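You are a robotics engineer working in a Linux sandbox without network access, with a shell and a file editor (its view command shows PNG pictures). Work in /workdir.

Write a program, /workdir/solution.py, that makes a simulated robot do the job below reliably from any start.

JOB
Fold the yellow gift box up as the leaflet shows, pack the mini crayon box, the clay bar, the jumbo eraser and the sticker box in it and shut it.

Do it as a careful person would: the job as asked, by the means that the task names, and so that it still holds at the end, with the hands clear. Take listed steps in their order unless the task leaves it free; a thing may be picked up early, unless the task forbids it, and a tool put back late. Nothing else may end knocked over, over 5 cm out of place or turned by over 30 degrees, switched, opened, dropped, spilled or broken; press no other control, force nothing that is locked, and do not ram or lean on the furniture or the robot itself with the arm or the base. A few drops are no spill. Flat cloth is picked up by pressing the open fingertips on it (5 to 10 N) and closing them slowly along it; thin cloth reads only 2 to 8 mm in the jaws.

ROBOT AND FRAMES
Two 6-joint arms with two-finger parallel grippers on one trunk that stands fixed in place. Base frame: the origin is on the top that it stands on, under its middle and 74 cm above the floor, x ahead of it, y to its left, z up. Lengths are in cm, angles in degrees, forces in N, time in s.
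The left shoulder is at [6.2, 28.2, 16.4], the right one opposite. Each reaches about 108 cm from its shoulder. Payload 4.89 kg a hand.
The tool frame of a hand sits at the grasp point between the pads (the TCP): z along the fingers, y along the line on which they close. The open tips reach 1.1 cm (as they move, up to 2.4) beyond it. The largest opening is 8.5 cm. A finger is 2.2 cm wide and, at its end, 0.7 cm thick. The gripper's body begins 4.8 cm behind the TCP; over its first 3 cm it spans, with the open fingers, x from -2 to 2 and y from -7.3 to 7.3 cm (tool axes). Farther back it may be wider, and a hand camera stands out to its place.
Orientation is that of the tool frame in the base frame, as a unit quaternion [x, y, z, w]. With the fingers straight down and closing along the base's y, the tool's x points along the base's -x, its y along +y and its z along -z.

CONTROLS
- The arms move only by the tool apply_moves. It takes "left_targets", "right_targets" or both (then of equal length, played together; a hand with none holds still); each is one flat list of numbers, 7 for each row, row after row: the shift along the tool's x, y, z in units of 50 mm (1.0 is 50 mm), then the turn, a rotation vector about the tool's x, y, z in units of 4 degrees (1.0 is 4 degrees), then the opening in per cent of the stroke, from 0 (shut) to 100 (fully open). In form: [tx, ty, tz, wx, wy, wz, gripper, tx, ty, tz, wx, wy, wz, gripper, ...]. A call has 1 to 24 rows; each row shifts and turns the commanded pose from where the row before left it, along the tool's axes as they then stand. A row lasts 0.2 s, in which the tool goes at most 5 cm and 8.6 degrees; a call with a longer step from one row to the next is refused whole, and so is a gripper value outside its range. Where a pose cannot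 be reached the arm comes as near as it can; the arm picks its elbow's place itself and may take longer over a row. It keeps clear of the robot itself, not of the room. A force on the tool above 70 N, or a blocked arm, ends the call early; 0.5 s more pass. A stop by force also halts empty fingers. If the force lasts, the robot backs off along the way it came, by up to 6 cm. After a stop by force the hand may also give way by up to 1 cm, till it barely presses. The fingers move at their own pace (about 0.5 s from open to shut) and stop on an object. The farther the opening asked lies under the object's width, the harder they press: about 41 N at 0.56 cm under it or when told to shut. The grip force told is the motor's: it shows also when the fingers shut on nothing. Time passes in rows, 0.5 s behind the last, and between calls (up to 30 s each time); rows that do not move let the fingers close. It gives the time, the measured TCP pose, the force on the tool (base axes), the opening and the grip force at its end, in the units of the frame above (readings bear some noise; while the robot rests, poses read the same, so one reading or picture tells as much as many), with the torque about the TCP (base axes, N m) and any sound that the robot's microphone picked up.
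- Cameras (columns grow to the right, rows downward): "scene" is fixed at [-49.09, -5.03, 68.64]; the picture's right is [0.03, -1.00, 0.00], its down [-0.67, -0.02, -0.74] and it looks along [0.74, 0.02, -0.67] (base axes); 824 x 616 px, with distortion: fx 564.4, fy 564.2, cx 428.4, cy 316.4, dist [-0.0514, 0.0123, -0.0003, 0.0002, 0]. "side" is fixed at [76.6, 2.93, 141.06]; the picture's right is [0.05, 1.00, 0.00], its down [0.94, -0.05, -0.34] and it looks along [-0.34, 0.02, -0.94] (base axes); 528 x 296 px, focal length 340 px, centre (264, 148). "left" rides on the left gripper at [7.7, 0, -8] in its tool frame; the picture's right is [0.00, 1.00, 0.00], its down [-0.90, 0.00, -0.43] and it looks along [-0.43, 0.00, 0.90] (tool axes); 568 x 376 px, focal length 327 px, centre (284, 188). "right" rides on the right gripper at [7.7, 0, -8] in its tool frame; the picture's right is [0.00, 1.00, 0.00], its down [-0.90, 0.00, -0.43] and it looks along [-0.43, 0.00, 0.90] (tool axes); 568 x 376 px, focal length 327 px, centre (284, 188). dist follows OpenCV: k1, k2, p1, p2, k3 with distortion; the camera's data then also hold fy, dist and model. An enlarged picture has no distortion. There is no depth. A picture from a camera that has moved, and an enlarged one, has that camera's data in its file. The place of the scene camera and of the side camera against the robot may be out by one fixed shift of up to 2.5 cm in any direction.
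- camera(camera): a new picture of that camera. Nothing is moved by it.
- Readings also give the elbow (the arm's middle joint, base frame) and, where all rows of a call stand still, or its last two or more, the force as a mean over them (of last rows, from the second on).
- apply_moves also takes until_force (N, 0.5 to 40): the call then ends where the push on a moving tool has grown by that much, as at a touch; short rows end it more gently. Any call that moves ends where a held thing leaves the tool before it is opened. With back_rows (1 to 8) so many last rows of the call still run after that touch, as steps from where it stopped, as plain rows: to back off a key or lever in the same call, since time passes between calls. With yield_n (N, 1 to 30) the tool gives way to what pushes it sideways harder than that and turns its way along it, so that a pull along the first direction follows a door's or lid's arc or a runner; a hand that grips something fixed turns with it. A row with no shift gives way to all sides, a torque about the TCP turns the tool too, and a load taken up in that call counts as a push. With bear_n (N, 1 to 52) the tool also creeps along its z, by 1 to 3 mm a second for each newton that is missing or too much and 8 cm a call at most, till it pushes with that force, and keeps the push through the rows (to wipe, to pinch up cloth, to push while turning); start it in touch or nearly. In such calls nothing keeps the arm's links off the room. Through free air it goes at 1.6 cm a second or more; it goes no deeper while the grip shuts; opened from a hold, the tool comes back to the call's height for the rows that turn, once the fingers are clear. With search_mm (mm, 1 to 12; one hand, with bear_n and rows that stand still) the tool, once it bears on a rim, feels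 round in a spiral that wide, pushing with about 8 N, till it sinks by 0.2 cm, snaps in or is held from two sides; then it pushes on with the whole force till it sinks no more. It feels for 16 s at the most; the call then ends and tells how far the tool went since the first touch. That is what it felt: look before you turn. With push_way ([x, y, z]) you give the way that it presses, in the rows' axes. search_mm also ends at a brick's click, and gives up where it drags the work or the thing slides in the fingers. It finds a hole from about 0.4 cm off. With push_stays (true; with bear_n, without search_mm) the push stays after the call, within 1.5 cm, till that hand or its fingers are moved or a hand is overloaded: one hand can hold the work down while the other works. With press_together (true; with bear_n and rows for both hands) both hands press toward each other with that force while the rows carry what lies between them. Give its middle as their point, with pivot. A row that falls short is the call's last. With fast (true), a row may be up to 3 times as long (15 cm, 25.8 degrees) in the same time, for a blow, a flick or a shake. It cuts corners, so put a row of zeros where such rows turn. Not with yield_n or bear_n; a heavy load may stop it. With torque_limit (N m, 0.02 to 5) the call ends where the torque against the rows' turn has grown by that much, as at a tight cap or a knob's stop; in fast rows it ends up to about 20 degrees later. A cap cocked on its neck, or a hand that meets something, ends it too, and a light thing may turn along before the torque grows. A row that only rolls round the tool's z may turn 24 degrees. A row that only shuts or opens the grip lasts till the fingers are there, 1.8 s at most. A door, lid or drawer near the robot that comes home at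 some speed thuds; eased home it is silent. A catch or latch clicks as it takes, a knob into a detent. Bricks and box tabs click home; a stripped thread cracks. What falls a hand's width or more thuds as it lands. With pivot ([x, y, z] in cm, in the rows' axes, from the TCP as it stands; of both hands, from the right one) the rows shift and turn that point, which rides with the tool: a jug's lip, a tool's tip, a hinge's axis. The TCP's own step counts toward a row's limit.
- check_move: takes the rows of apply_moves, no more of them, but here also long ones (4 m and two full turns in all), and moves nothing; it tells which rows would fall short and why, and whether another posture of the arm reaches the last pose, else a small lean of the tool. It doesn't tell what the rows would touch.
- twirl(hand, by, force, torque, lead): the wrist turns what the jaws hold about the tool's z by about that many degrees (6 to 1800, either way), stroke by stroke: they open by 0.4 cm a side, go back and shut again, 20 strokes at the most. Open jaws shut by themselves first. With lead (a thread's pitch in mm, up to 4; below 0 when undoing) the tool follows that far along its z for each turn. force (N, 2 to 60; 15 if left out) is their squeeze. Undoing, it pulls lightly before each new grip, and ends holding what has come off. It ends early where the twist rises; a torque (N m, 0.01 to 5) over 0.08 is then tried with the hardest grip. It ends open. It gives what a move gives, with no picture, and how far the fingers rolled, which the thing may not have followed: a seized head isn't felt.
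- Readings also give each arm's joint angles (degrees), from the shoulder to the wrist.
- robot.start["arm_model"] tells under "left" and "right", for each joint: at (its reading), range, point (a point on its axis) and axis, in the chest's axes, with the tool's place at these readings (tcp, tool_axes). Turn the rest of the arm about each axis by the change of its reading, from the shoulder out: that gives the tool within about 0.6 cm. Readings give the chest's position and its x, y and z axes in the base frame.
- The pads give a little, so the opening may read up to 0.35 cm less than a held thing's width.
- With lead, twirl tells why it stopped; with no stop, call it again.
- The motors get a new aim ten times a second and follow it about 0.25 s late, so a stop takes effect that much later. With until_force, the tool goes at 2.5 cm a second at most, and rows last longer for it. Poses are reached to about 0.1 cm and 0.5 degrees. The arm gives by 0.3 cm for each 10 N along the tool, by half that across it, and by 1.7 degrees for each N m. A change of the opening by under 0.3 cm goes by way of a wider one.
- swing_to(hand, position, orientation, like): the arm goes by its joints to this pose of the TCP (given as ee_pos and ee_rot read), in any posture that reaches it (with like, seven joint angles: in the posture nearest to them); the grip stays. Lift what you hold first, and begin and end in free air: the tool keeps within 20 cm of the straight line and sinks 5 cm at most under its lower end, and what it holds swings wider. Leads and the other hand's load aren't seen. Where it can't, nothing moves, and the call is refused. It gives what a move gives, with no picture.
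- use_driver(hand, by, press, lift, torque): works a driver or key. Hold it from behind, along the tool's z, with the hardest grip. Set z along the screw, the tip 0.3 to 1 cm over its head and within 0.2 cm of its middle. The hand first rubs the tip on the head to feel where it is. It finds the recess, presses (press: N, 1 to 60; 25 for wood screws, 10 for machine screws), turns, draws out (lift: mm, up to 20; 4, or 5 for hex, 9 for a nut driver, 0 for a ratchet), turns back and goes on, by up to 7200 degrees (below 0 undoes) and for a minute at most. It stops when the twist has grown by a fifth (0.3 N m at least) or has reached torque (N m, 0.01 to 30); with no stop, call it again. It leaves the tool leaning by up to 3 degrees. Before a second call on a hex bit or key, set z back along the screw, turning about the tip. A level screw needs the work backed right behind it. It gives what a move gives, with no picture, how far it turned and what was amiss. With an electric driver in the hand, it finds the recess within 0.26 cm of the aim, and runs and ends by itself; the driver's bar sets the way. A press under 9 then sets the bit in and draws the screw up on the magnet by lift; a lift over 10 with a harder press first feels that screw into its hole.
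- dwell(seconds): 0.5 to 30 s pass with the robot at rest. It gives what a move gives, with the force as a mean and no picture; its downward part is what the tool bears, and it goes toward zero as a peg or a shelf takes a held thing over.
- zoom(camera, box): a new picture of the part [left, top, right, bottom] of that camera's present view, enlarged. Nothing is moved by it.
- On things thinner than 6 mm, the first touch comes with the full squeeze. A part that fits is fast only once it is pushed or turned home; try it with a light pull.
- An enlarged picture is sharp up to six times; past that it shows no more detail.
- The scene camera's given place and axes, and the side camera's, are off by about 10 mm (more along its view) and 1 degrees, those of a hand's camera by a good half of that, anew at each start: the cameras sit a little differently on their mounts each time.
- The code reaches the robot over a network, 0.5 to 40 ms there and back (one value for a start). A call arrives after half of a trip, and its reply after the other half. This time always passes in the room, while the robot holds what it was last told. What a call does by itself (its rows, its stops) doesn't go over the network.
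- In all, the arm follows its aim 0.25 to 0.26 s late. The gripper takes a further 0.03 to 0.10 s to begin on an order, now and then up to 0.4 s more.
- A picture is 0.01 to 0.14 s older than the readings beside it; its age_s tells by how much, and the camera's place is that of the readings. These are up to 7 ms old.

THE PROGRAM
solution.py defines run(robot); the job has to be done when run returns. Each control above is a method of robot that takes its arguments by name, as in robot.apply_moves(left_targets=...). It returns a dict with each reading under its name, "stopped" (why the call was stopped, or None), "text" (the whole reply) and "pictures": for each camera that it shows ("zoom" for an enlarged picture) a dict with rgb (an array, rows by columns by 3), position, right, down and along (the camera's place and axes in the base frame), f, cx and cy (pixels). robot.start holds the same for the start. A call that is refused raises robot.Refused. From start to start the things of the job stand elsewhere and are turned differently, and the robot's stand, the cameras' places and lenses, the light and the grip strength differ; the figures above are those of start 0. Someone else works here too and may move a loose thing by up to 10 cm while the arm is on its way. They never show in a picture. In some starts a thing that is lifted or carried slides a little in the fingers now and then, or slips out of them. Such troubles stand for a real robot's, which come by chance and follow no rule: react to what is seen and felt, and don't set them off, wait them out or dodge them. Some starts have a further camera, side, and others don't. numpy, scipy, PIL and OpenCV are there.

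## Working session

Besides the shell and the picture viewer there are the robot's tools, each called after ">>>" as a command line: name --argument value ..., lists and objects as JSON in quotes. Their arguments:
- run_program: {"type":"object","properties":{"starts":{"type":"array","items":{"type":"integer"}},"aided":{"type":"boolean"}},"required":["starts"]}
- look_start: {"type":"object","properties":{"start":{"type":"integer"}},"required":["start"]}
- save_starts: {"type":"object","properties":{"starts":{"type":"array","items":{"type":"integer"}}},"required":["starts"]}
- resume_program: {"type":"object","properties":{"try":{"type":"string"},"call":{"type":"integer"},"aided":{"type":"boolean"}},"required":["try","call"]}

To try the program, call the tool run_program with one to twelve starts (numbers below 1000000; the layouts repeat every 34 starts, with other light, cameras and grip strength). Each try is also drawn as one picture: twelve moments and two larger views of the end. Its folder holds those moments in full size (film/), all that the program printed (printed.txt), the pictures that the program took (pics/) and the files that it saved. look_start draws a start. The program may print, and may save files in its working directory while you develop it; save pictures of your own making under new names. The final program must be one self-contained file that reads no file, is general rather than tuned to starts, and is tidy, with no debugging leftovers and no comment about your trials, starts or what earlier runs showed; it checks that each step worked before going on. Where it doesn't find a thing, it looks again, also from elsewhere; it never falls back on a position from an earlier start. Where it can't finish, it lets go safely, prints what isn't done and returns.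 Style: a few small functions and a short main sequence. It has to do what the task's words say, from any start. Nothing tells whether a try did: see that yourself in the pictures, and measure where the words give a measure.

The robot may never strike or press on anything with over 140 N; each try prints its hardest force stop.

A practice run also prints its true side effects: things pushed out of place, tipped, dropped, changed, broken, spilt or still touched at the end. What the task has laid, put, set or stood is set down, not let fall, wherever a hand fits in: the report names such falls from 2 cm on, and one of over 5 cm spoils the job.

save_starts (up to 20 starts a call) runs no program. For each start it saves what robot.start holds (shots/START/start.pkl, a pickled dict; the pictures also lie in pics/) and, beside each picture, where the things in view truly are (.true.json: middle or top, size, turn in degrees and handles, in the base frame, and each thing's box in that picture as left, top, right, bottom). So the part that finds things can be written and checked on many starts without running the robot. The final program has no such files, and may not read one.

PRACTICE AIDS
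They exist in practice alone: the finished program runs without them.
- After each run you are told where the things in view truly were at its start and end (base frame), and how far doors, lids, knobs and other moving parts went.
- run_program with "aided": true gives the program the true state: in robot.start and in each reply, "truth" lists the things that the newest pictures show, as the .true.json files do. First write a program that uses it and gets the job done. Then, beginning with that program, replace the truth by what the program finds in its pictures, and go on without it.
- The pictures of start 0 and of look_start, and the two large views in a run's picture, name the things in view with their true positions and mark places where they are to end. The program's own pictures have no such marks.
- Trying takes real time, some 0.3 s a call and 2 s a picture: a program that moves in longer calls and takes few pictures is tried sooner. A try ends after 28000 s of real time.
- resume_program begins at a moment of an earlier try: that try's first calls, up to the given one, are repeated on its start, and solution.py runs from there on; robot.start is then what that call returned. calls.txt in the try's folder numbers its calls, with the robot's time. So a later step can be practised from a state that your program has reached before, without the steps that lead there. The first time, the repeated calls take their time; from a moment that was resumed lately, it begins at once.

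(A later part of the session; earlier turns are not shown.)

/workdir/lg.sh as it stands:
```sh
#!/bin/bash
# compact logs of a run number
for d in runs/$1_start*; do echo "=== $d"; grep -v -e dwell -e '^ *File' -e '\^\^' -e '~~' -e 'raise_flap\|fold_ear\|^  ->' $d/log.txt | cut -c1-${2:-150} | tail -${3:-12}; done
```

>>> run_program --starts '[10]' --aided true

```text
start 10: the program ran to its end; ended at 210 s after 129 calls; force stops 0; side effects: kit tray was pushed out of place; picture: runs/049_start10/film.png
truly, at the start (base frame, cm): yellow gift box middle [7.6, 17.4, 0.2], turned 174.0 degrees; mini crayon box middle [33.1, -0.1, 1.3], turned 116.0 degrees; yellow gift box inside top [7.6, 17.2, 0.3], turned 174.0 degrees; clay bar middle [29.1, 8.0, 1.3], turned 116.0 degrees; jumbo eraser middle [40.0, 3.3, 1.2], turned 116.0 degrees; sticker box middle [36.0, 11.4, 1.3], turned 116.0 degrees; blue goods tray middle [34.4, 5.6, 0.6], turned 116.0 degrees; yellow gift box left back ear middle [17.6, 6.7, 0.2], turned to 0.0 degrees (shut 90.0, open 0.0); yellow gift box left side middle [18.6, 16.2, 0.2], turned to 0.0 degrees (shut 90.0, open 0.0); yellow gift box left lid wing middle [15.6, -2.5, 0.2], turned to 0.0 degrees (shut 90.0, open 0.0); yellow gift box left front ear middle [19.6, 25.9, 0.2], turned to -0.0 degrees (shut 90.0, open 0.0)
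truly, at the end (base frame, cm): yellow gift box middle [30.4, 6.3, 0.2], turned 117.0 degrees; mini crayon box middle [31.9, -29.9, 1.3], turned 116.0 degrees; yellow gift box inside top [30.2, 6.2, 0.3], turned 117.0 degrees; clay bar middle [27.9, -21.8, 1.3], turned 115.0 degrees; jumbo eraser middle [38.8, -26.6, 1.2], turned 116.0 degrees; sticker box middle [34.8, -18.5, 1.3], turned 115.0 degrees; yellow gift box back wall middle [21.8, 1.9, 0.2], turned to 0.1 degrees (shut 90.0, open 0.0); yellow gift box right side middle [25.3, 16.2, 0.2], turned to 0.5 degrees (shut 90.0, open 0.0); yellow gift box right back ear middle [16.9, 11.8, 0.2], turned to 0.2 degrees (shut 90.0, open 0.0); yellow gift box front wall middle [38.9, 10.6, 0.2], turned to 0.1 degrees (shut 90.0, open 0.0); yellow gift box left side middle [35.4, -3.6, 0.2], turned to 0.3 degrees (shut 90.0, open 0.0); yellow gift box lid middle [13.8, -2.2, 0.2], turned to 0.1 degrees (shut 90.0, open 0.0); yellow gift box left back ear middle [26.9, -7.9, 0.2], turned to 0.2 degrees (shut 90.0, open 0.0); yellow gift box right front ear middle [34.0, 20.6, 0.2], turned to 0.3 degrees (shut 90.0, open 0.0); yellow gift box right lid wing middle [9.0, 6.6, 0.2], turned to 0.4 degrees (shut 90.0, open 0.0); yellow gift box wall top middle [41.3, 11.9, 0.2], turned to -0.3 degrees (shut 90.0, open 0.0)
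truly, parts that move: yellow gift box left back ear turns from 90 (shut) to 0 (open) degrees: 0 at the start, 0 to 0.3 on the way, 0.2 at the end; yellow gift box left side turns from 90 (shut) to 0 (open) degrees: 0 at the start, 0 to 0.3 on the way, 0.3 at the end; yellow gift box left lid wing turns from 90 (shut) to 0 (open) degrees: 0 at the start, 0 to 0.3 on the way, 0.3 at the end; yellow gift box left front ear turns from 90 (shut) to 0 (open) degrees: -0 at the start, -0 to -0 on the way, 0 at the end; yellow gift box back wall turns from 90 (shut) to 0 (open) degrees: -0 at the start, -0.1 to 0.3 on the way, 0.1 at the end; yellow gift box lid turns from 90 (shut) to 0 (open) degrees: 0 at the start, 0 to 0.2 on the way, 0.1 at the end; yellow gift box front wall turns from 90 (shut) to 0 (open) degrees: -0 at the start, -3.3 to 0.5 on the way, 0.1 at the end; yellow gift box wall top turns from 90 (shut) to 0 (open) degrees: -0 at the start, -2.3 to 0.1 on the way, -0.3 at the end
partial trial ended
```

```bash
cd /workdir; ./lg.sh 048 150 30; ./lg.sh 049 150 30; ls -ld --time-style=full-iso runs/04[89]*/{solution.py,log.txt,film.png}
```

```text
=== runs/048_start24
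 find 4 tray [29.4  -0.1  81.01] err [-0.21  0.68] 1.0  [ 0.   -0.    0.02  0.01 -0.04 -0.    0.01]
 find 7 tray [29.57 -0.04 80.93] err [-0.12  0.52] 0.9  [-0.   -0.01  0.08 -0.    0.01  0.    0.  ]
slide_tray @ 7 15s
 find 10 tray [29.55 -0.05 80.89] err [-0.13  0.54] 0.9  
 find 20 tray [ 33.77 -25.11  81.27] err [-0.11  0.62] 0.3  
place_blank @ 20 46s
 find 23 flat box [ 2.37 23.32 51.02] err [0.44 0.13] 1.0  [-0.   -0.01  0.07  0.02 -0.05 -0.   -0.03]
drag_blank @ 23 55s
  !! 24 t35 ['right hand out of reach, approached as far as the arm can: row 7 (row 7: the arm would meet the other arm; short by 0.4 cm and 1.0 degre
FAIL ['do_job:879', 'trial:892', 'place_blank:477', 'drag_blank:450', 'hold:181', 'approach:168', 'travel:161', 'follow:136', 'need:23'] Trouble('the 
## fail [2.2, 22.9, 0.2] 50.0 0 
=== runs/049_start10
 find 10 tray [ 34.52   5.05 115.72] err [-0.54  0.13] -0.3  
 find 20 tray [ 33.32 -24.76 114.85] err [-0.51  0.22] -1.1  
place_blank @ 20 42s
 find 23 flat box [ 7.15 17.92 83.45] err [0.46 0.5 ] -0.5  [-0.    0.01 -0.07 -0.15  0.12  0.01 -0.06]
drag_blank @ 23 49s
 find 32 flat box [19.46 17.35 74.66] err [0.35 0.45] -0.3  
drag_blank @ 32 73s
 find 41 flat box [23.45 15.02 67.99] err [0.26 0.48] -1.0  
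turn_blank @ 41 92s
 find 49 flat box [26.41 13.52 56.77] err [0.19 0.48] -0.2  
turn_blank @ 49 116s
 find 57 flat box [26.71 13.38 55.44] err [0.09 0.54] -0.6  
turn_blank @ 57 142s
 find 65 flat box [27.4  12.98 51.4 ] err [0.11 0.47] -0.6 I=-2 
turn_blank @ 65 170s
 find 73 flat box [27.53 12.83 50.92] err [0.02 0.49] -1.1  
turn_blank @ 73 195s
 find 81 flat box [28.37 12.01 47.71] err [0.08 0.52] -0.3 I=-2 
turn_blank @ 81 218s
 find 89 flat box [31.71  8.35 37.36] err [-0.16  0.43] -0.6 I=-2 
turn_blank @ 89 242s
 find 97 flat box [31.74  8.34 37.38] err [-0.14  0.41] -0.6 I=-2 
turn_blank @ 97 258s
 find 105 flat box [33.47  5.98 29.82] err [-0.23  0.46] -0.2  
drag_blank @ 105 277s
 find 114 flat box [29.44  7.42 29.67] err [-0.25  0.5 ] -0.3  
turn_blank @ 114 297s
 find 122 flat box [29.96  6.64 26.35] err [-0.25  0.5 ] -0.6  
 find 129 flat box [30.39  6.25 26.36] err [-0.03 -0.04] -0.6  [ 0.31  0.49  0.14 -0.24 -0.15 -0.02 -0.05]
323.8580870628357
-rw-r--r-- 1 agent agent 1228957 1970-01-01 00:00:00.000000000 +0000 runs/048_start24/film.png
-rw-r--r-- 1 agent agent     855 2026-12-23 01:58:58.441025181 +0000 runs/048_start24/log.txt
-rw-r--r-- 1 agent agent   41203 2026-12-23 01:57:55.881802621 +0000 runs/048_start24/solution.py
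-rw-r--r-- 1 agent agent 1489647 1970-01-01 00:00:00.000000000 +0000 runs/049_start10/film.png
-rw-r--r-- 1 agent agent    1613 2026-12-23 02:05:14.337041036 +0000 runs/049_start10/log.txt
-rw-r--r-- 1 agent agent   41203 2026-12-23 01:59:49.524248005 +0000 runs/049_start10/solution.py
```

```bash
cd /workdir && ls && cat mk.sh && wc -l src/*.py && cat src/a_base.py
```

```text
cmrows.pkl
dev.py
fitcol.py
kin.py
lay.py
leaf.py
lg.sh
lib.py
lib0.py
lib_aided.py
mk.sh
mont.py
o1.py
o2.py
o3.py
o4.py
pics
runs
shots
solution.py
src
src_044
start0
survey.py
t1.py
t2.py
t3.py
t4.py
tr.py
util.py
#!/bin/bash
# mk.sh        -> final program ; mk.sh dev [tail.py] -> with logging
cd /workdir; cat src/a_base.py src/b_vision.py src/c_moves.py src/d_pack.py > solution.py
[ "$1" = dev ] && cat dev.py $2 >> solution.py
python -c "import ast;ast.parse(open('solution.py').read())"
  184 src/a_base.py
  202 src/b_vision.py
  301 src/c_moves.py
  136 src/d_pack.py
  823 total
"""Fold the flat gift box as its leaflet shows, pack the four goods and shut it.

Lengths are in cm and angles in degrees. In the box's own frame u points from the
middle of the base panel to the front wall, v to the left of that and z up.
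"""
from collections import namedtuple

import cv2
import numpy as np
from scipy.optimize import least_squares
from scipy.spatial.transform import Rotation

UP = np.array([0.0, 0.0, 1.0])
STROKE = 8.5


class Trouble(Exception):
    """A step did not work."""


def need(condition, complaint):
    if not condition:
        raise Trouble(complaint)


# ---------------------------------------------------------------- geometry

def unit(angle):
    return np.array([np.cos(np.radians(angle)), np.sin(np.radians(angle)), 0.0])


def wrap(angle, middle=0.0, period=360.0):
    return (angle - middle + period / 2) % period - period / 2 + middle


def about(axis, angle):
    return Rotation.from_rotvec(np.multiply(axis, angle), degrees=True).as_matrix()


def stance(yaw, towards=0.0, lean=0.0):
    """Fingers down, camera on the side opposite to yaw, wrist leaning towards a direction."""
    return about(unit(towards + 90), lean) @ about(UP, yaw) @ np.diag([-1.0, 1.0, -1.0])


def yaw_and_lean(rotation):
    """The inverse of stance, with the lean as a rotation vector."""
    axis = np.cross(UP, -rotation[:, 2])
    lean = axis / (np.linalg.norm(axis) + 1e-12) * np.degrees(np.arccos(np.clip(-rotation[2, 2], -1, 1)))
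    back = -(about(lean, -1) @ rotation)[:, 0]
    return np.degrees(np.arctan2(back[1], back[0])), lean


def tip_length(opening):
    """How far the fingertips reach beyond the TCP."""
    return np.interp(opening / STROKE, [0, .15, .3, .5, .75, 1], [2.39, 2.45, 2.4, 2.22, 1.79, 1.1])


def lowest_corner(rotation):
    """The point of the shut fingertips that touches a level face first, in tool axes."""
    drop = -rotation[2, :2]
    return np.sign(drop) * (abs(drop) > .02) * [1.1, .42]


class Frame:
    """Where a thing lies on the table."""

    def __init__(self, x, y, angle):
        self.pose = np.array([x, y, angle], float)
        self.origin, self.angle, self.axes = np.array([x, y, 0.0]), angle, about(UP, angle)

    def world(self, points):
        return self.origin + np.asarray(points, float) @ self.axes.T

    def local(self, points):
        return (np.asarray(points, float) - self.origin) @ self.axes

    def moved(self, u, v):
        return Frame(*self.world([u, v, 0])[:2], self.angle)

    def reach(self, point, rotation, opening=0.0, spot=(0, 0)):
        """The waypoint that puts a spot of the fingertips (tool x, y) on a point of this frame."""
        rotation = self.axes @ rotation
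        return self.world(point) - rotation @ [*spot, tip_length(opening)], rotation, opening


# ---------------------------------------------------------------- arms

class Arm:
    """One arm. A waypoint is (TCP position, rotation matrix, opening)."""

    def __init__(self, robot, name, middle_yaw, rest):
        self.robot, self.name, self.middle_yaw, self.rest_pose = robot, name, middle_yaw, rest
        self.reply = robot.start
        self.aim = (*self.pose(), min(STROKE, self.gap()))
        self.headroom, self.heard = 9.0, ''

    def pose(self):
        return (np.array(self.reply[self.name + '_ee_pos']),
                Rotation.from_quat(self.reply[self.name + '_ee_rot']).as_matrix())

    def force(self):
        return np.array(self.reply[self.name + '_ft_force'])

    def gap(self):
        return self.reply[self.name + '_finger_gap']

    def tip(self, spot=(0, 0)):
        position, rotation = self.pose()
        return position + rotation @ [*spot, tip_length(self.aim[2])]

    def rows(self, path, step, turn):
        """Cut a path into rows for apply_moves, each with the waypoint at which it ends."""
        position, rotation, _ = self.aim
        for goal, facing, opening in path:
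            swing = Rotation.from_matrix(rotation.T @ facing).as_rotvec(degrees=True)
            count = int(np.ceil(max(np.linalg.norm(goal - position) / step, np.linalg.norm(swing) / turn, 1e-3)))
            shift, swing = (goal - position) / count, swing / count
            for _ in range(count):
                row = [*(rotation.T @ shift / 5), *(swing / 4), np.clip(opening / STROKE * 100, 0, 100)]
                position, rotation = position + shift, rotation @ about(swing, 1)
                yield row, (position, rotation, opening)

    def follow(self, path, step=4.5, turn=8.0, **options):
        """Go along the waypoints. Tells whether the robot stopped on the way."""
        rows = list(self.rows(path, step, turn))
        for first in range(0, len(rows), 24):
            batch = rows[first:first + 24]
            targets = [float(number) for row, _ in batch for number in row]
            self.reply = self.robot.apply_moves(**{self.name + '_targets': targets}, **options)
            self.aim = batch[-1][1]
            self.heard += str(self.reply.get('heard', ''))
            short = 'out of reach' in self.reply['text']
            free = first + 24 >= len(rows) and np.linalg.norm(self.force()) < 1.6
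            if free or short or self.reply['stopped'] or 'bear_n' in options:
                self.aim = (*self.pose(), self.aim[2])
            need(not short, f'the {self.name} arm cannot reach its pose')
            if self.reply['stopped']:
                return True
        return False

    def shift(self, by, **options):
        return self.follow([(self.aim[0] + by, *self.aim[1:])], **options)

    def grip(self, opening):
        self.follow([(*self.aim[:2], opening)] * 2)

    def wait(self, seconds):
        self.reply = self.robot.dwell(seconds=seconds)

    def rise(self, height=None):
        lift = (height or self.headroom) - self.tip()[2]
        if lift > .3:
            self.shift(UP * lift)

    def travel(self, waypoint):
        """A straight move through free air, with the wrist turning the way its joint allows."""
        (yaw0, lean0), (yaw1, lean1) = yaw_and_lean(self.aim[1]), yaw_and_lean(waypoint[1])
        yaw0, yaw1 = wrap(yaw0, self.middle_yaw), wrap(yaw1, self.middle_yaw)
        start, way = self.aim[0], waypoint[0] - self.aim[0]
        count = int(np.ceil(max(np.hypot(yaw1 - yaw0, np.linalg.norm(lean1 - lean0)) / 7.5, np.linalg.norm(way) / 4.4, 1)))
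        return self.follow([(start + way * t, about(lean0 + (lean1 - lean0) * t, 1) @ stance(yaw0 + (yaw1 - yaw0) * t),
                             waypoint[2]) for t in np.arange(1, count + 1) / count])

    def approach(self, waypoint):
        """Rise, pass over everything and come straight down on the waypoint."""
        position, rotation, opening = waypoint
        self.rise()
        self.travel((position + UP * max(0, self.headroom + 2.4 - position[2]), rotation, opening))
        need(not self.follow([waypoint], step=3), f'the {self.name} hand met something on its way down')

    def rest(self):
        self.rise()
        self.travel(self.rest_pose)

    def bear(self, newtons, stay=True):
        self.follow([self.aim] * 4, bear_n=newtons, push_stays=stay, push_way=list(self.aim[1].T @ -UP))

    def hold(self, frame, point, rotation, newtons, spot=None, stay=True):
        """Press the shut fingertips on a point and keep them there."""
        spot = lowest_corner(rotation) if spot is None else spot
        self.approach(frame.reach(np.add(point, UP * .8), rotation, 0, spot))
        self.shift(UP * -1.7, step=.25, until_force=2)
        self.bear(newtons, stay)
        need(abs(self.tip(spot)[2] - point[2]) < .6, f'the {self.name} hand did not come to bear on the card')
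```

```bash
cd /workdir && cat src/b_vision.py
```

```text
# ---------------------------------------------------------------- shapes and colours

def mirrored(half):
    return np.array(half + [(u, -v) for u, v in reversed(half)], float)


def oblong(length, width):
    return mirrored([(length / 2, width / 2), (-length / 2, width / 2)])


class Shape:
    """An anticlockwise outline at one height, and points with normals on those sides of it that show."""

    def __init__(self, name, outline, height, colour, shows=lambda u, v: True):
        self.name, self.outline, self.height, self.colour = name, outline, height, colour
        points, normals = [], []
        for a, b in zip(outline, np.roll(outline, -1, axis=0)):
            length = np.linalg.norm(b - a)
            if shows(*(a + b) / 2):
                for along in np.arange(.6, length - .59, .6):
                    points.append([*(a + (b - a) * along / length), height])
                    normals.append([(b - a)[1] / length, (a - b)[0] / length, 0])
        self.points, self.normals = np.array(points), np.array(normals)


def yellow(rgb):
    """Above zero on the card."""
    return (np.minimum(rgb[..., 0], rgb[..., 1]) - rgb[..., 2]) / (rgb.sum(-1) + 20) - .16


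def blue(rgb):
    """Above zero on the tray."""
    return (rgb[..., 2] - rgb[..., 0]) / (rgb.sum(-1) + 20) - .09


INNER_WALL_EDGE = [(17.4, 8.05), (12.6, 8.3)]
SIDE_EDGE = [(12.9, 8.85), (12.9, 12.2), (11.2, 13.25), (6.9, 13.25), (6.8, 13.45),
             (-6.8, 13.45), (-6.9, 13.25), (-10.4, 13.25), (-12.3, 12.15), (-12.3, 8.85)]
LID_EDGE = [(-12.5, 8.3), (-13.1, 9.6), (-14.6, 10.9), (-16.8, 12.1), (-22.95, 12.1), (-24.4, 8.3),
            (-25.2, 8.3), (-25.2, 7.6), (-29.15, 6.5)]
BLANK = Shape('flat box', mirrored(INNER_WALL_EDGE + SIDE_EDGE + LID_EDGE), .3, yellow)
STRIP = Shape('box', BLANK.outline, .3, yellow, lambda u, v: not -12.6 < u < 14)
LID = Shape('lid', BLANK.outline, .3, yellow, lambda u, v: u < -12.6)
RIM = Shape('open box', oblong(14.6, 17.1), 5.0, yellow, lambda u, v: u > -1)
SHUT = Shape('shut box', oblong(14.6, 17.1), 5.1, yellow)
TRAY = Shape('tray', oblong(20, 17), 1.2, blue)

Good = namedtuple('Good', 'name length width hues place')
GOODS = [Good('mini crayon box', 6.0, 4.5, (105, 165), (-3.0, 2.6)),
         Good('clay bar', 5.5, 3.2, (3, 30), (-3.2, -3.3)),
         Good('jumbo eraser', 4.2, 2.6, (312, 355), (2.9, 3.2)),
         Good('sticker box', 4.5, 4.0, (245, 300), (2.7, -2.8))]
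FINGERS_IN_PICTURE = np.array([(228, 212), (340, 212), (355, 285), (425, 285), (530, 376), (38, 376), (143, 285), (213, 285)])


# ---------------------------------------------------------------- seeing

class View:
    """One picture of a hand camera. A mounting error is three shifts, three turns and a change of focal length."""

    def __init__(self, picture):
        self.picture = picture
        self.rgb = picture['rgb'].astype(np.float32)
        cv2.fillPoly(self.rgb, [FINGERS_IN_PICTURE], (0, 0, 0))

    def camera(self, error):
        axes = np.array([self.picture[name] for name in ('right', 'down', 'along')], float).T
        return (self.picture['position'] + axes @ error[:3], axes @ about(error[3:6], 1),
                self.picture['f'] * (1 + error[6]), np.array([self.picture['cx'], self.picture['cy']]))

    def pixels(self, points, error):
        position, axes, focal, centre = self.camera(error)
        rays = (points - position) @ axes
        return centre + focal * rays[..., :2] / np.maximum(rays[..., 2:], 1e-3)

    def ground(self, pixels, height, error):
        position, axes, focal, centre = self.camera(error)
        rays = np.c_[(pixels - centre) / focal, np.ones(len(pixels))] @ axes.T
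        return position + rays * (height - position[2]) / rays[:, 2:]

    def colours(self, points, error):
        """The colours at a two-dimensional array of points; black where they are not in view."""
        pixels = (self.pixels(points, error) - .5).astype(np.float32)
        return cv2.remap(self.rgb, pixels[..., 0], pixels[..., 1], cv2.INTER_LINEAR)


def grid(centre, radius, height, pitch):
    steps = np.arange(-radius, radius + pitch / 2, pitch)
    x, y = np.meshgrid(centre[0] + steps, centre[1] + steps)
    return np.dstack([x, y, np.full_like(x, height)])


class Eye:
    """The right hand's camera. It learns its mounting error from the flat things of known size that it sees."""

    SPREAD = np.array([.5, .5, .5, .5, .5, .5, .005])

    def __init__(self, arm):
        self.arm, self.error, self.sightings, self.view = arm, np.zeros(7), [], None

    def look(self, x, y, height, yaw, tilt):
        """A picture from a camera position. At a tilt of 25 it looks straight down; less shows more behind the fingers."""
        rotation = stance(yaw, yaw, tilt)
        self.arm.rise()
        self.arm.travel((np.array([x, y, height]) - rotation @ [7.7, 0, -8], rotation, 0))
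        self.arm.wait(.5)
        self.view = View(self.arm.robot.camera(camera=self.arm.name)['pictures'][self.arm.name])
        return self.view

    def search(self, view, shape, centre, angles):
        """The rough frame in which most of a shape's sides have its colour within and none without, or None."""
        pitch, half = .5, int(np.linalg.norm(shape.outline, axis=1).max() + 3) * 2
        points = grid(centre, 25 + half * pitch, shape.height, pitch)
        rgb = view.colours(points, self.error)
        votes = np.float32(np.where(shape.colour(rgb) > 0, 1, -1) * (rgb.max(-1) > 30))
        best = (.25, None)
        for angle in angles:
            pattern = np.zeros((2 * half + 1,) * 2, np.float32)
            for off in (-2, -1.5, -1, -.5, .5, 1, 1.5, 2):
                column, row, _ = np.int32(np.round(Frame(0, 0, angle).world(shape.points + off * shape.normals) / pitch)).T
                np.add.at(pattern, (row + half, column + half), -np.sign(off) / len(row) / 8)
            _, score, _, (column, row) = cv2.minMaxLoc(cv2.matchTemplate(votes, pattern, cv2.TM_CCORR))
            if score > best[0]:
                best = (score, Frame(*points[row + half, column + half, :2], angle))
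        return best[1]

    def edges(self, view, shape, frame, span):
        """Where the shape's sides really are in the picture: the indices of its points, and their pixels."""
        offsets = np.arange(-span - .5, span + .51, .05)
        lines = frame.world(shape.points[:, None] + offsets[:, None] * shape.normals[:, None])
        rgb = view.colours(lines, self.error)
        level, light = shape.colour(rgb), rgb.sum(-1)
        found, places = [], []
        for i in range(len(lines)):
            steps = [k for k in range(10, len(offsets) - 11) if level[i, k] > 0 >= level[i, k + 1]
                     and level[i, k - 10:k].min() > 0 > level[i, k + 2:k + 11].max()
                     and light[i, k + 10] > .6 * light[i, k - 10]]
            if steps:
                k = min(steps, key=lambda k: abs(offsets[k]))
                found.append(i)
                places.append(lines[i, k] + (lines[i, k + 1] - lines[i, k]) * level[i, k] / (level[i, k] - level[i, k + 1]))
        return found, view.pixels(np.reshape(places, (-1, 3)), self.error)

    @staticmethod
    def misfit(sighting, pose, error):
        shape, traces = sighting
        return np.concatenate([((Frame(*pose).local(view.ground(pixels, shape.height, error)) - shape.points[found])
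                                * shape.normals[found]).sum(1) for view, found, pixels in traces]) / .15

    def fit(self, views, shape, frame, learn=False):
        """The exact frame of a shape from a rough one, or None if it is not there."""
        for span in (1.6, .8, .4):
            sighting = (shape, [(view, *self.edges(view, shape, frame, span)) for view in views])
            if sum(len(found) for _, found, _ in sighting[1]) < .35 * len(shape.points):
                return None
            known = (self.sightings if learn else []) + [(sighting, frame.pose)]
            before, spread = (np.zeros(7), self.SPREAD) if learn else (self.error, self.SPREAD * 1e-3)

            def residuals(x):
                misfits = [self.misfit(seen, pose, before + x[:7] * spread)
                           for (seen, _), pose in zip(known, x[7:].reshape(-1, 3))]
                return np.concatenate([x[:7], *(.5 * m / (1 + m * m) ** .25 for m in misfits)])

            x = least_squares(residuals, np.r_[(self.error - before) / spread, np.ravel([pose for _, pose in known])]).x
            self.error, frame = before + x[:7] * spread, Frame(*x[-3:])
        if learn:
            self.sightings = self.sightings[-3:] + [(sighting, frame.pose)]
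        return frame

    def find(self, shape, angles, *places, tilt=20, learn=False):
        """The frame of a shape as seen from these camera places, or else from others near them."""
        for detour in ([0, 0, 0, 0], [3, -4, 7, 0], [7, 2, 4, -20]):
            views = [self.look(*np.add(place, detour), tilt) for place in places]
            frame = self.search(views[0], shape, places[0][:2], angles)
            frame = frame and self.fit(views, shape, frame, learn)
            if frame:
                return frame
        raise Trouble(f'the {shape.name} is not to be seen')

    def refind(self, shape, frame, over, height, yaw=90, tilt=20):
        """Find the box anew from above a point of its middle line."""
        place = (*frame.world([over, 0, 0])[:2], height, frame.angle + yaw)
        return self.find(shape, frame.angle + np.arange(-40, 41, 4), place, tilt=tilt)

    def sees_card(self, frame, *points):
        """Whether the last picture shows card at any of these points."""
        return (yellow(self.view.colours(frame.world([points]), self.error)) > 0).any()

    def spot(self, good):
        """The frame of one of the goods, if the last picture shows all of its top."""
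        points = grid(self.view.picture['position'], 22, 1.4, .1)
        hue, saturation, light = cv2.split(cv2.cvtColor(self.view.colours(points, self.error), cv2.COLOR_RGB2HSV))
        mask = np.uint8((good.hues[0] < hue) & (hue < good.hues[1]) & (saturation > .2) & (light > 25))
        mask = cv2.morphologyEx(mask, cv2.MORPH_OPEN, np.ones((3, 3)))
        for contour in cv2.findContours(mask, cv2.RETR_EXTERNAL, cv2.CHAIN_APPROX_SIMPLE)[0]:
            (x, y), size, angle = cv2.minAreaRect(np.float32(points[contour[:, 0, 1], contour[:, 0, 0], :2]))
            excess = np.sort(size) - [good.width, good.length]
            if -.5 < excess.min() and excess.max() < .9:
                return Frame(x, y, angle + 90 * (size[0] < size[1]))
        return None
```

```bash
cd /workdir && cat src/c_moves.py
```

```text
# ---------------------------------------------------------------- making room

PARKING = (34, -25)
FOLDING_PLACE = Frame(30, 6, 25)
PACKING_PLACE = Frame(42, -1.5, -25)
FINISHING_PLACE = np.array([7, 19, 0])
PIVOT = np.array([-13, 0, 0])
KEEP_AWAY = [((0, 0), 14), ((-3.4, 9.4), 14), ((6.5, 28.2), 11.5)]  # the camera post, its bracket, the left shoulder


class Rig:
    """Both arms and the eye."""

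    def __init__(self, robot):
        self.left = Arm(robot, 'left', -40, (np.array([42, 30, 20]), stance(-60), 0))
        self.right = Arm(robot, 'right', 50, (np.array([40, -18, 20]), stance(60), 0))
        self.eye = Eye(self.right)

    def keep_above(self, height):
        self.left.headroom = self.right.headroom = height


def find_tray(rig, near, height, learn=False):
    return rig.eye.find(TRAY, range(0, 180, 4), (*near[:2], height, 75), learn=learn)


def slide_tray(rig, tray, goal):
    """Pinch the tray's rim and slide it to a frame."""
    arm = rig.right
    for _ in range(4):
        tray = find_tray(rig, tray.origin, 36)
        turn = wrap(goal.angle - tray.angle, 0, 180)
        if np.linalg.norm(goal.origin - tray.origin) < 1.5 and abs(turn) < 8:
            return tray
        side = round((wrap(tray.angle, 45, 90) - tray.angle) / 90) * 90
        rim, rotation = unit(side) * [9.8, 8.3, 0] + UP * .65, stance(wrap(tray.angle + side + 90, 50, 180) - tray.angle)
        arm.approach(tray.reach(rim + UP * 1.2, rotation, 2.4))
        if not arm.follow([tray.reach(rim, rotation, 2.4)], step=.5, until_force=12):
            arm.grip(0)
            if .12 < arm.gap() < .6:
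                arm.follow([Frame(*goal.pose[:2], tray.angle + turn).reach(rim + UP * .03, rotation)], step=2)
                tray = goal
            arm.grip(2.4)
    raise Trouble('the tray does not stay where it is put')


def drag_blank(arm, box, way, turn):
    """Drag the flat box with the fingertips, from a point that leaves them room to slip and helps it turn."""
    distance = np.linalg.norm(way)
    heading = way @ box.axes / distance

    def merit(choice):
        point, length = choice
        crowding = max(radius - np.linalg.norm(box.world(point)[:2] - part) for part, radius in KEEP_AWAY)
        room = min(cv2.pointPolygonTest(np.float32(BLANK.outline), tuple(end[:2]), True)
                   for end in (point, point + heading * length * .55))
        lever = point - [-4, 0, 0]
        return (length - 10 * max(crowding, 0) - 10 * max(1.8 - room, 0) - .1 * np.linalg.norm(lever)
                - .3 * abs(np.cross(lever, heading)[2] - turn / 3))
    point, length = max(((np.array([u, v, .3]), min(length, distance))
                         for u in range(-24, 16) for v in range(-11, 12) for length in (4, 8, 12)), key=merit)
    arm.hold(box, point, stance(60 - box.angle, -30 - box.angle, 25), 12)
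    arm.shift(way / distance * length * 1.25, step=1, bear_n=12, push_way=list(arm.aim[1].T @ -UP))


def turn_blank(arm, box, by):
    """Push the side edge of the inner wall round; the flat box turns about the back wall."""
    side = np.sign(by)

    def at(angle, v, z):
        point = PIVOT + about(UP, angle) @ ([15.3, -side * v, z] - PIVOT)
        return box.reach(point, stance(angle, angle + side * 90, 25), 0, (0, .42 * side))
    arm.approach(at(0, 9.5, .9))
    arm.follow([at(0, 9.5, .12)], step=.25)
    arm.follow([at(angle, 8.1, .12) for angle in np.linspace(0, by, int(abs(by) / 2) + 2)] + [at(by, 9, .12)])


def place_blank(rig):
    """Bring the flat box to where both hands get at all its flaps."""
    box = rig.eye.find(BLANK, range(-150, 210, 4), (20, 12, 48, -50), learn=True)
    for _ in range(16):
        turn = FOLDING_PLACE.angle - box.angle
        way = FOLDING_PLACE.world(PIVOT) - box.world(PIVOT) + [0, max(.16 * turn, -.03 * turn), 0]
        past_shoulder = box.world([15.3, 9.5, 0])[0] - 17.5
        way[0] = max(way[0], 2 - past_shoulder)
        if abs(turn) > 4 and np.linalg.norm(way) < 4 and past_shoulder > 0:
            turn_blank(rig.right, box, np.clip(turn * 1.1, -35, 35))
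        elif np.linalg.norm(way) > 1.5:
            drag_blank(rig.right, box, way, turn)
        else:
            places = [(*box.world([-4, v, 0])[:2], 40, box.angle + yaw) for v, yaw in ((2, -90), (-2, 90))]
            return rig.eye.find(BLANK, [box.angle], *places, learn=True)
        box = rig.eye.find(BLANK, range(-150, 210, 4), (22, 6, 46, -50))
    raise Trouble('the flat box cannot be brought to the folding place')


# ---------------------------------------------------------------- folding

def flap_point(hinge, inward, radius, angle, behind):
    """The point at a radius from the hinge on a flap folded by an angle, somewhat behind the middle of the card."""
    cos, sin, _ = unit(angle)
    return [*hinge, .15] - unit(inward) * (radius * cos + behind * sin) + UP * (radius * sin - behind * cos)


def raise_flap(arm, box, hinge, inward, length, angle, seconds=7):
    """Prise a flat flap up by its edge, get behind it and press it over. It springs back to 0.6 of that angle.

    Returns how far inward of its expected place the edge was felt.
    """
    face, push, error = (-1.1, 0), box.axes @ unit(inward), 0.0

    def at(radius, fold, lift=0.0, behind=.08):
        point = flap_point(hinge, inward, radius, fold, behind) + unit(inward) * error + UP * lift
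        return box.reach(point, stance(inward), 0, face)
    arm.approach(at(length + 1.2, 0, 1))
    for bite in (.45, .55, .65):
        arm.follow([at(length + 1.2, 0, .3), at(length + .8, 0, .15)], step=.3)
        arm.follow([at(length + .4, 0)], step=.2)
        for depth in (.3, .6, .9):
            arm.follow([at(length - depth, 0)], step=.15)
            if -arm.force() @ push > 4:
                break
        error += (arm.pose()[0] - at(length, 0)[0]) @ push
        arm.follow([at(length - bite, fold) for fold in (0, *np.linspace(3, 72, 13))])
        lifted = np.linalg.norm(arm.force()) > 4
        arm.follow([at(length + .5, 72), at(length + 1.2, 50), at(length + 1.2, 22)])
        if lifted:
            break
    need(lifted, 'a flap does not come up')
    arm.follow([at(length, fold, -1.1, .15) for fold in range(26, 78, 10)]
               + [at(length - 1.1, fold, 0, .15) for fold in np.linspace(84, angle, 8)])
    arm.wait(seconds)
    arm.follow([at(length - 1.1, fold, 0, .15) for fold in np.linspace(angle, 65, 5)])
    return error


def fold_ear(arm, box, end, side):
    """Sweep an ear well past square. The fingers push low and lean away, so that its side wall stays upright."""
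    yaw = 180 if end > 0 else 0

    def at(angle, off=0.0, lift=0.0):
        along, outward = unit(angle) * [end, -side, 0], unit(90 - angle) * [end, side, 0]
        thickness = abs(outward) @ [1.1, .42, 0]
        point = [end * 6.8, side * 8.8, .85 + lift] + along * 3.8 + outward * (.15 + thickness + off)
        return box.reach(point, stance(yaw, np.degrees(np.arctan2(outward[1], outward[0])), 13))
    arm.approach(at(0, 1.5, .7))
    arm.follow([at(0, 1)], step=.5)
    arm.follow([at(angle) for angle in np.linspace(0, 150, 16)])
    arm.wait(6)
    arm.follow([at(angle) for angle in np.linspace(150, 70, 6)])


def fold_sides(rig, box):
    rig.right.rest()
    for side, holder, folder, rotation in ((-1, rig.left, rig.right, stance(180, 90, 25)),
                                           (1, rig.right, rig.left, stance(0, -90, 20))):
        holder.hold(box, [0, -2 * side, .3], rotation, 25)
        raise_flap(folder, box, (-.5, side * 8.65), -90 * side, 4.75, 137)
        folder.rise()
        rig.left.rest()
        box = rig.eye.refind(STRIP, box, -4, 40)
        need(not rig.eye.sees_card(box, [0, side * 12.8, .3]), 'a side wall does not stand')
    return box


def jaw(box, u, z, lean, opening, finger=-1):
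    """Jaws that close along u, left of the middle, with the pad of the rear (-1) or front (1) finger at a point."""
    return box.reach([u, 3.5, z], stance(-90, 0, lean), opening, (0, finger * opening / 2))


def raise_front_wall(arm, box):
    """Pinch the inner wall and carry it on an arc, so that the crease at the base breaks."""
    error = raise_flap(arm, box, (12, 0), 180, 5.3, 100, seconds=3)

    def at(wall, inner, along=2.7, opening=0.0):
        u, z, _ = [7.15 - error, .15, 0] + unit(wall) * 4.8 + unit(inner) * along
        return box.reach([u, 0, z], stance(-90, 0, 90 - inner), opening)
    arm.rise(8)
    arm.travel(at(0, 62, 8, 3.6))
    arm.follow([at(0, 62, opening=3.6)], step=1.5)
    arm.follow([at(0, 62)] * 2)
    need(.1 < arm.gap() < .7, 'the inner wall is not in the jaws')
    arm.follow([at(wall, 62 + wall * .48) for wall in np.linspace(7.5, 90, 12)], step=.6, turn=4)
    arm.wait(5)
    arm.follow([at(wall, 105) for wall in (80, 70, 60)])
    arm.grip(3.6)
    arm.follow([at(60, 105, 7, 3.6)])


def roll_inner_wall(arm, box):
    """Roll the inner wall over the ears and pinch it against the front wall."""
    arm.travel(jaw(box, 12.5, 11, 35, 5))
    arm.follow([jaw(box, u, z, lean, 5) for u, z, lean in (
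        (11.5, 6.8, 35), (8, 7.2, 35), (5.5, 7.2, 35), (3.8, 6.7, 35), (3.3, 5.2, 30),
        (3.7, 3.3, 20), (4.4, 2.2, 10), (4.5, 1.4, 3))], step=.5, turn=3)

    def outside(lean, width, z):
        return jaw(box, 7.3 - 3.5 * np.sin(np.radians(lean)), z, lean, width, 1)
    arm.follow([outside(0, 3.2, 1.2), outside(-12, 3.6, 1.25)], step=.5, turn=4)
    arm.follow([(*outside(-12, 2.8, 1.25)[:2], 0)] * 3)
    for lean in (-8, -4, 0):
        arm.follow([(*outside(lean, arm.gap(), 1.35)[:2], 0)] * 2, turn=4)
    need(.7 < arm.gap() < 1.2, 'the inner wall does not lie against the front wall')


def lock_inner_wall(rig, box):
    """Bear on the wall top while the jaws squeeze and ease the inner wall, till its tabs click into the base."""
    rig.right.hold(box, [6.7, -6, 5.3], stance(90, -90, 30), 15)
    for attempt in range(8):
        rig.left.grip(1.25)
        if 'click' in rig.left.heard + rig.right.heard:
            rig.right.bear(30)
            return rig.left.grip(2.6)
        rig.right.bear(15 + attempt % 3 * 6)
        rig.left.grip(0)
    raise Trouble('the tabs of the inner wall do not click in')


def fold_front(rig, box):
    rig.right.hold(box, [-4.5, 0, .3], stance(90, 180, 30), 25)
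    for side in (1, -1):
        fold_ear(rig.left, box, 1, side)
    raise_front_wall(rig.left, box)
    roll_inner_wall(rig.left, box)
    lock_inner_wall(rig, box)
    rig.left.rest()
    box = rig.eye.refind(LID, box, -8, 38)
    need(not rig.eye.sees_card(box, [9.7, 0, .3]), 'the front wall does not stand')
    return box


def fold_back_ears(rig, box):
    rig.right.rest()
    rig.left.hold(box, [6.85, 0, 5.05], stance(180, 0, 20), 25)
    for side in (-1, 1):
        fold_ear(rig.right, box, -1, side)
    rig.right.rise()
    rig.left.rest()
    box = rig.eye.refind(LID, box, -8, 38)
    need(not rig.eye.sees_card(box, [-11, 9.6, .3], [-11, -9.6, .3]), 'a back ear is not folded in')
    return box


def side_grip(box, tipped, lean, opening=0.0):
    """The jaws on the right side wall, with the box tipped about its back crease."""
    return box.reach([-7.15, -8.65, .15] + about([0, -1, 0], tipped) @ [7.6, 0, 2], stance(180, 0, lean - tipped), opening)


def take_side_wall(arm, box, tipped, lean):
    position, rotation, opening = side_grip(box, tipped, lean, 3.4)
    arm.rise()
    arm.travel((position - rotation[:, 2] * 9, rotation, opening))
    arm.follow([(position, rotation, opening)], step=2)
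    arm.follow([side_grip(box, tipped, lean)] * 2)
    need(.1 < arm.gap() < .6, 'the side wall is not in the jaws')


def leave_side_wall(arm):
    arm.grip(3.4)
    arm.shift(arm.aim[1][:, 2] * -9)


def fold_back_wall(rig, box):
    """Slide the box to the packing place and tip it up against its lid, which creases the back wall."""
    arm, ahead = rig.right, box.moved(6, 0)
    take_side_wall(arm, box, 0, 30)
    arm.follow([side_grip(Frame(*pose), 0, 30) for pose in np.linspace(ahead.pose, PACKING_PLACE.pose, 12)], step=2)
    box = PACKING_PLACE
    rig.left.hold(box, [-20, 3, .3], stance(-150, 90, 25), 25)
    arm.follow([side_grip(box, tipped, 30) for tipped in np.linspace(5, 90, 18)])
    arm.wait(6)
    arm.follow([side_grip(box, tipped, 30) for tipped in np.linspace(85, 50, 8)])
    leave_side_wall(arm)
    rig.keep_above(17)
    rig.left.rest()
    return rig.eye.refind(LID, box, -16, 40)


def find_open_box(rig, box):
    return rig.eye.refind(RIM, box, 1, 32, 180, 14)


def fold_lid_flaps(rig, box):
    """The side flaps go past square. The tuck stays short of it, for its spring holds the lid shut."""
    rig.right.rest()
    rig.left.hold(box, [-20, 3, .3], stance(-150, 90, 25), 25)
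    raise_flap(rig.right, box, (-20, -8.2), 90, 3.9, 160)
    rig.right.rise()
    rig.left.rest()
    rig.right.hold(box, [-17, -2, .3], stance(90, 0, 20), 30)
    raise_flap(rig.left, box, (-20, 8.2), -90, 3.9, 160)
    raise_flap(rig.left, box, (-25.2, 2), 0, 3.9, 108)
    rig.left.rest()
    rig.eye.look(*box.world([-18, 0, 0])[:2], 40, box.angle + 90, 17)
    need(not rig.eye.sees_card(box, [-20, 11, .3], [-20, -11, .3]), 'a flap of the lid does not stand')
    take_side_wall(rig.right, box, 41, 41)
    rig.right.follow([side_grip(box, tipped, 30 + tipped * 11 / 41) for tipped in np.linspace(41, 0, 8)])
    leave_side_wall(rig.right)
    return find_open_box(rig, box)
```

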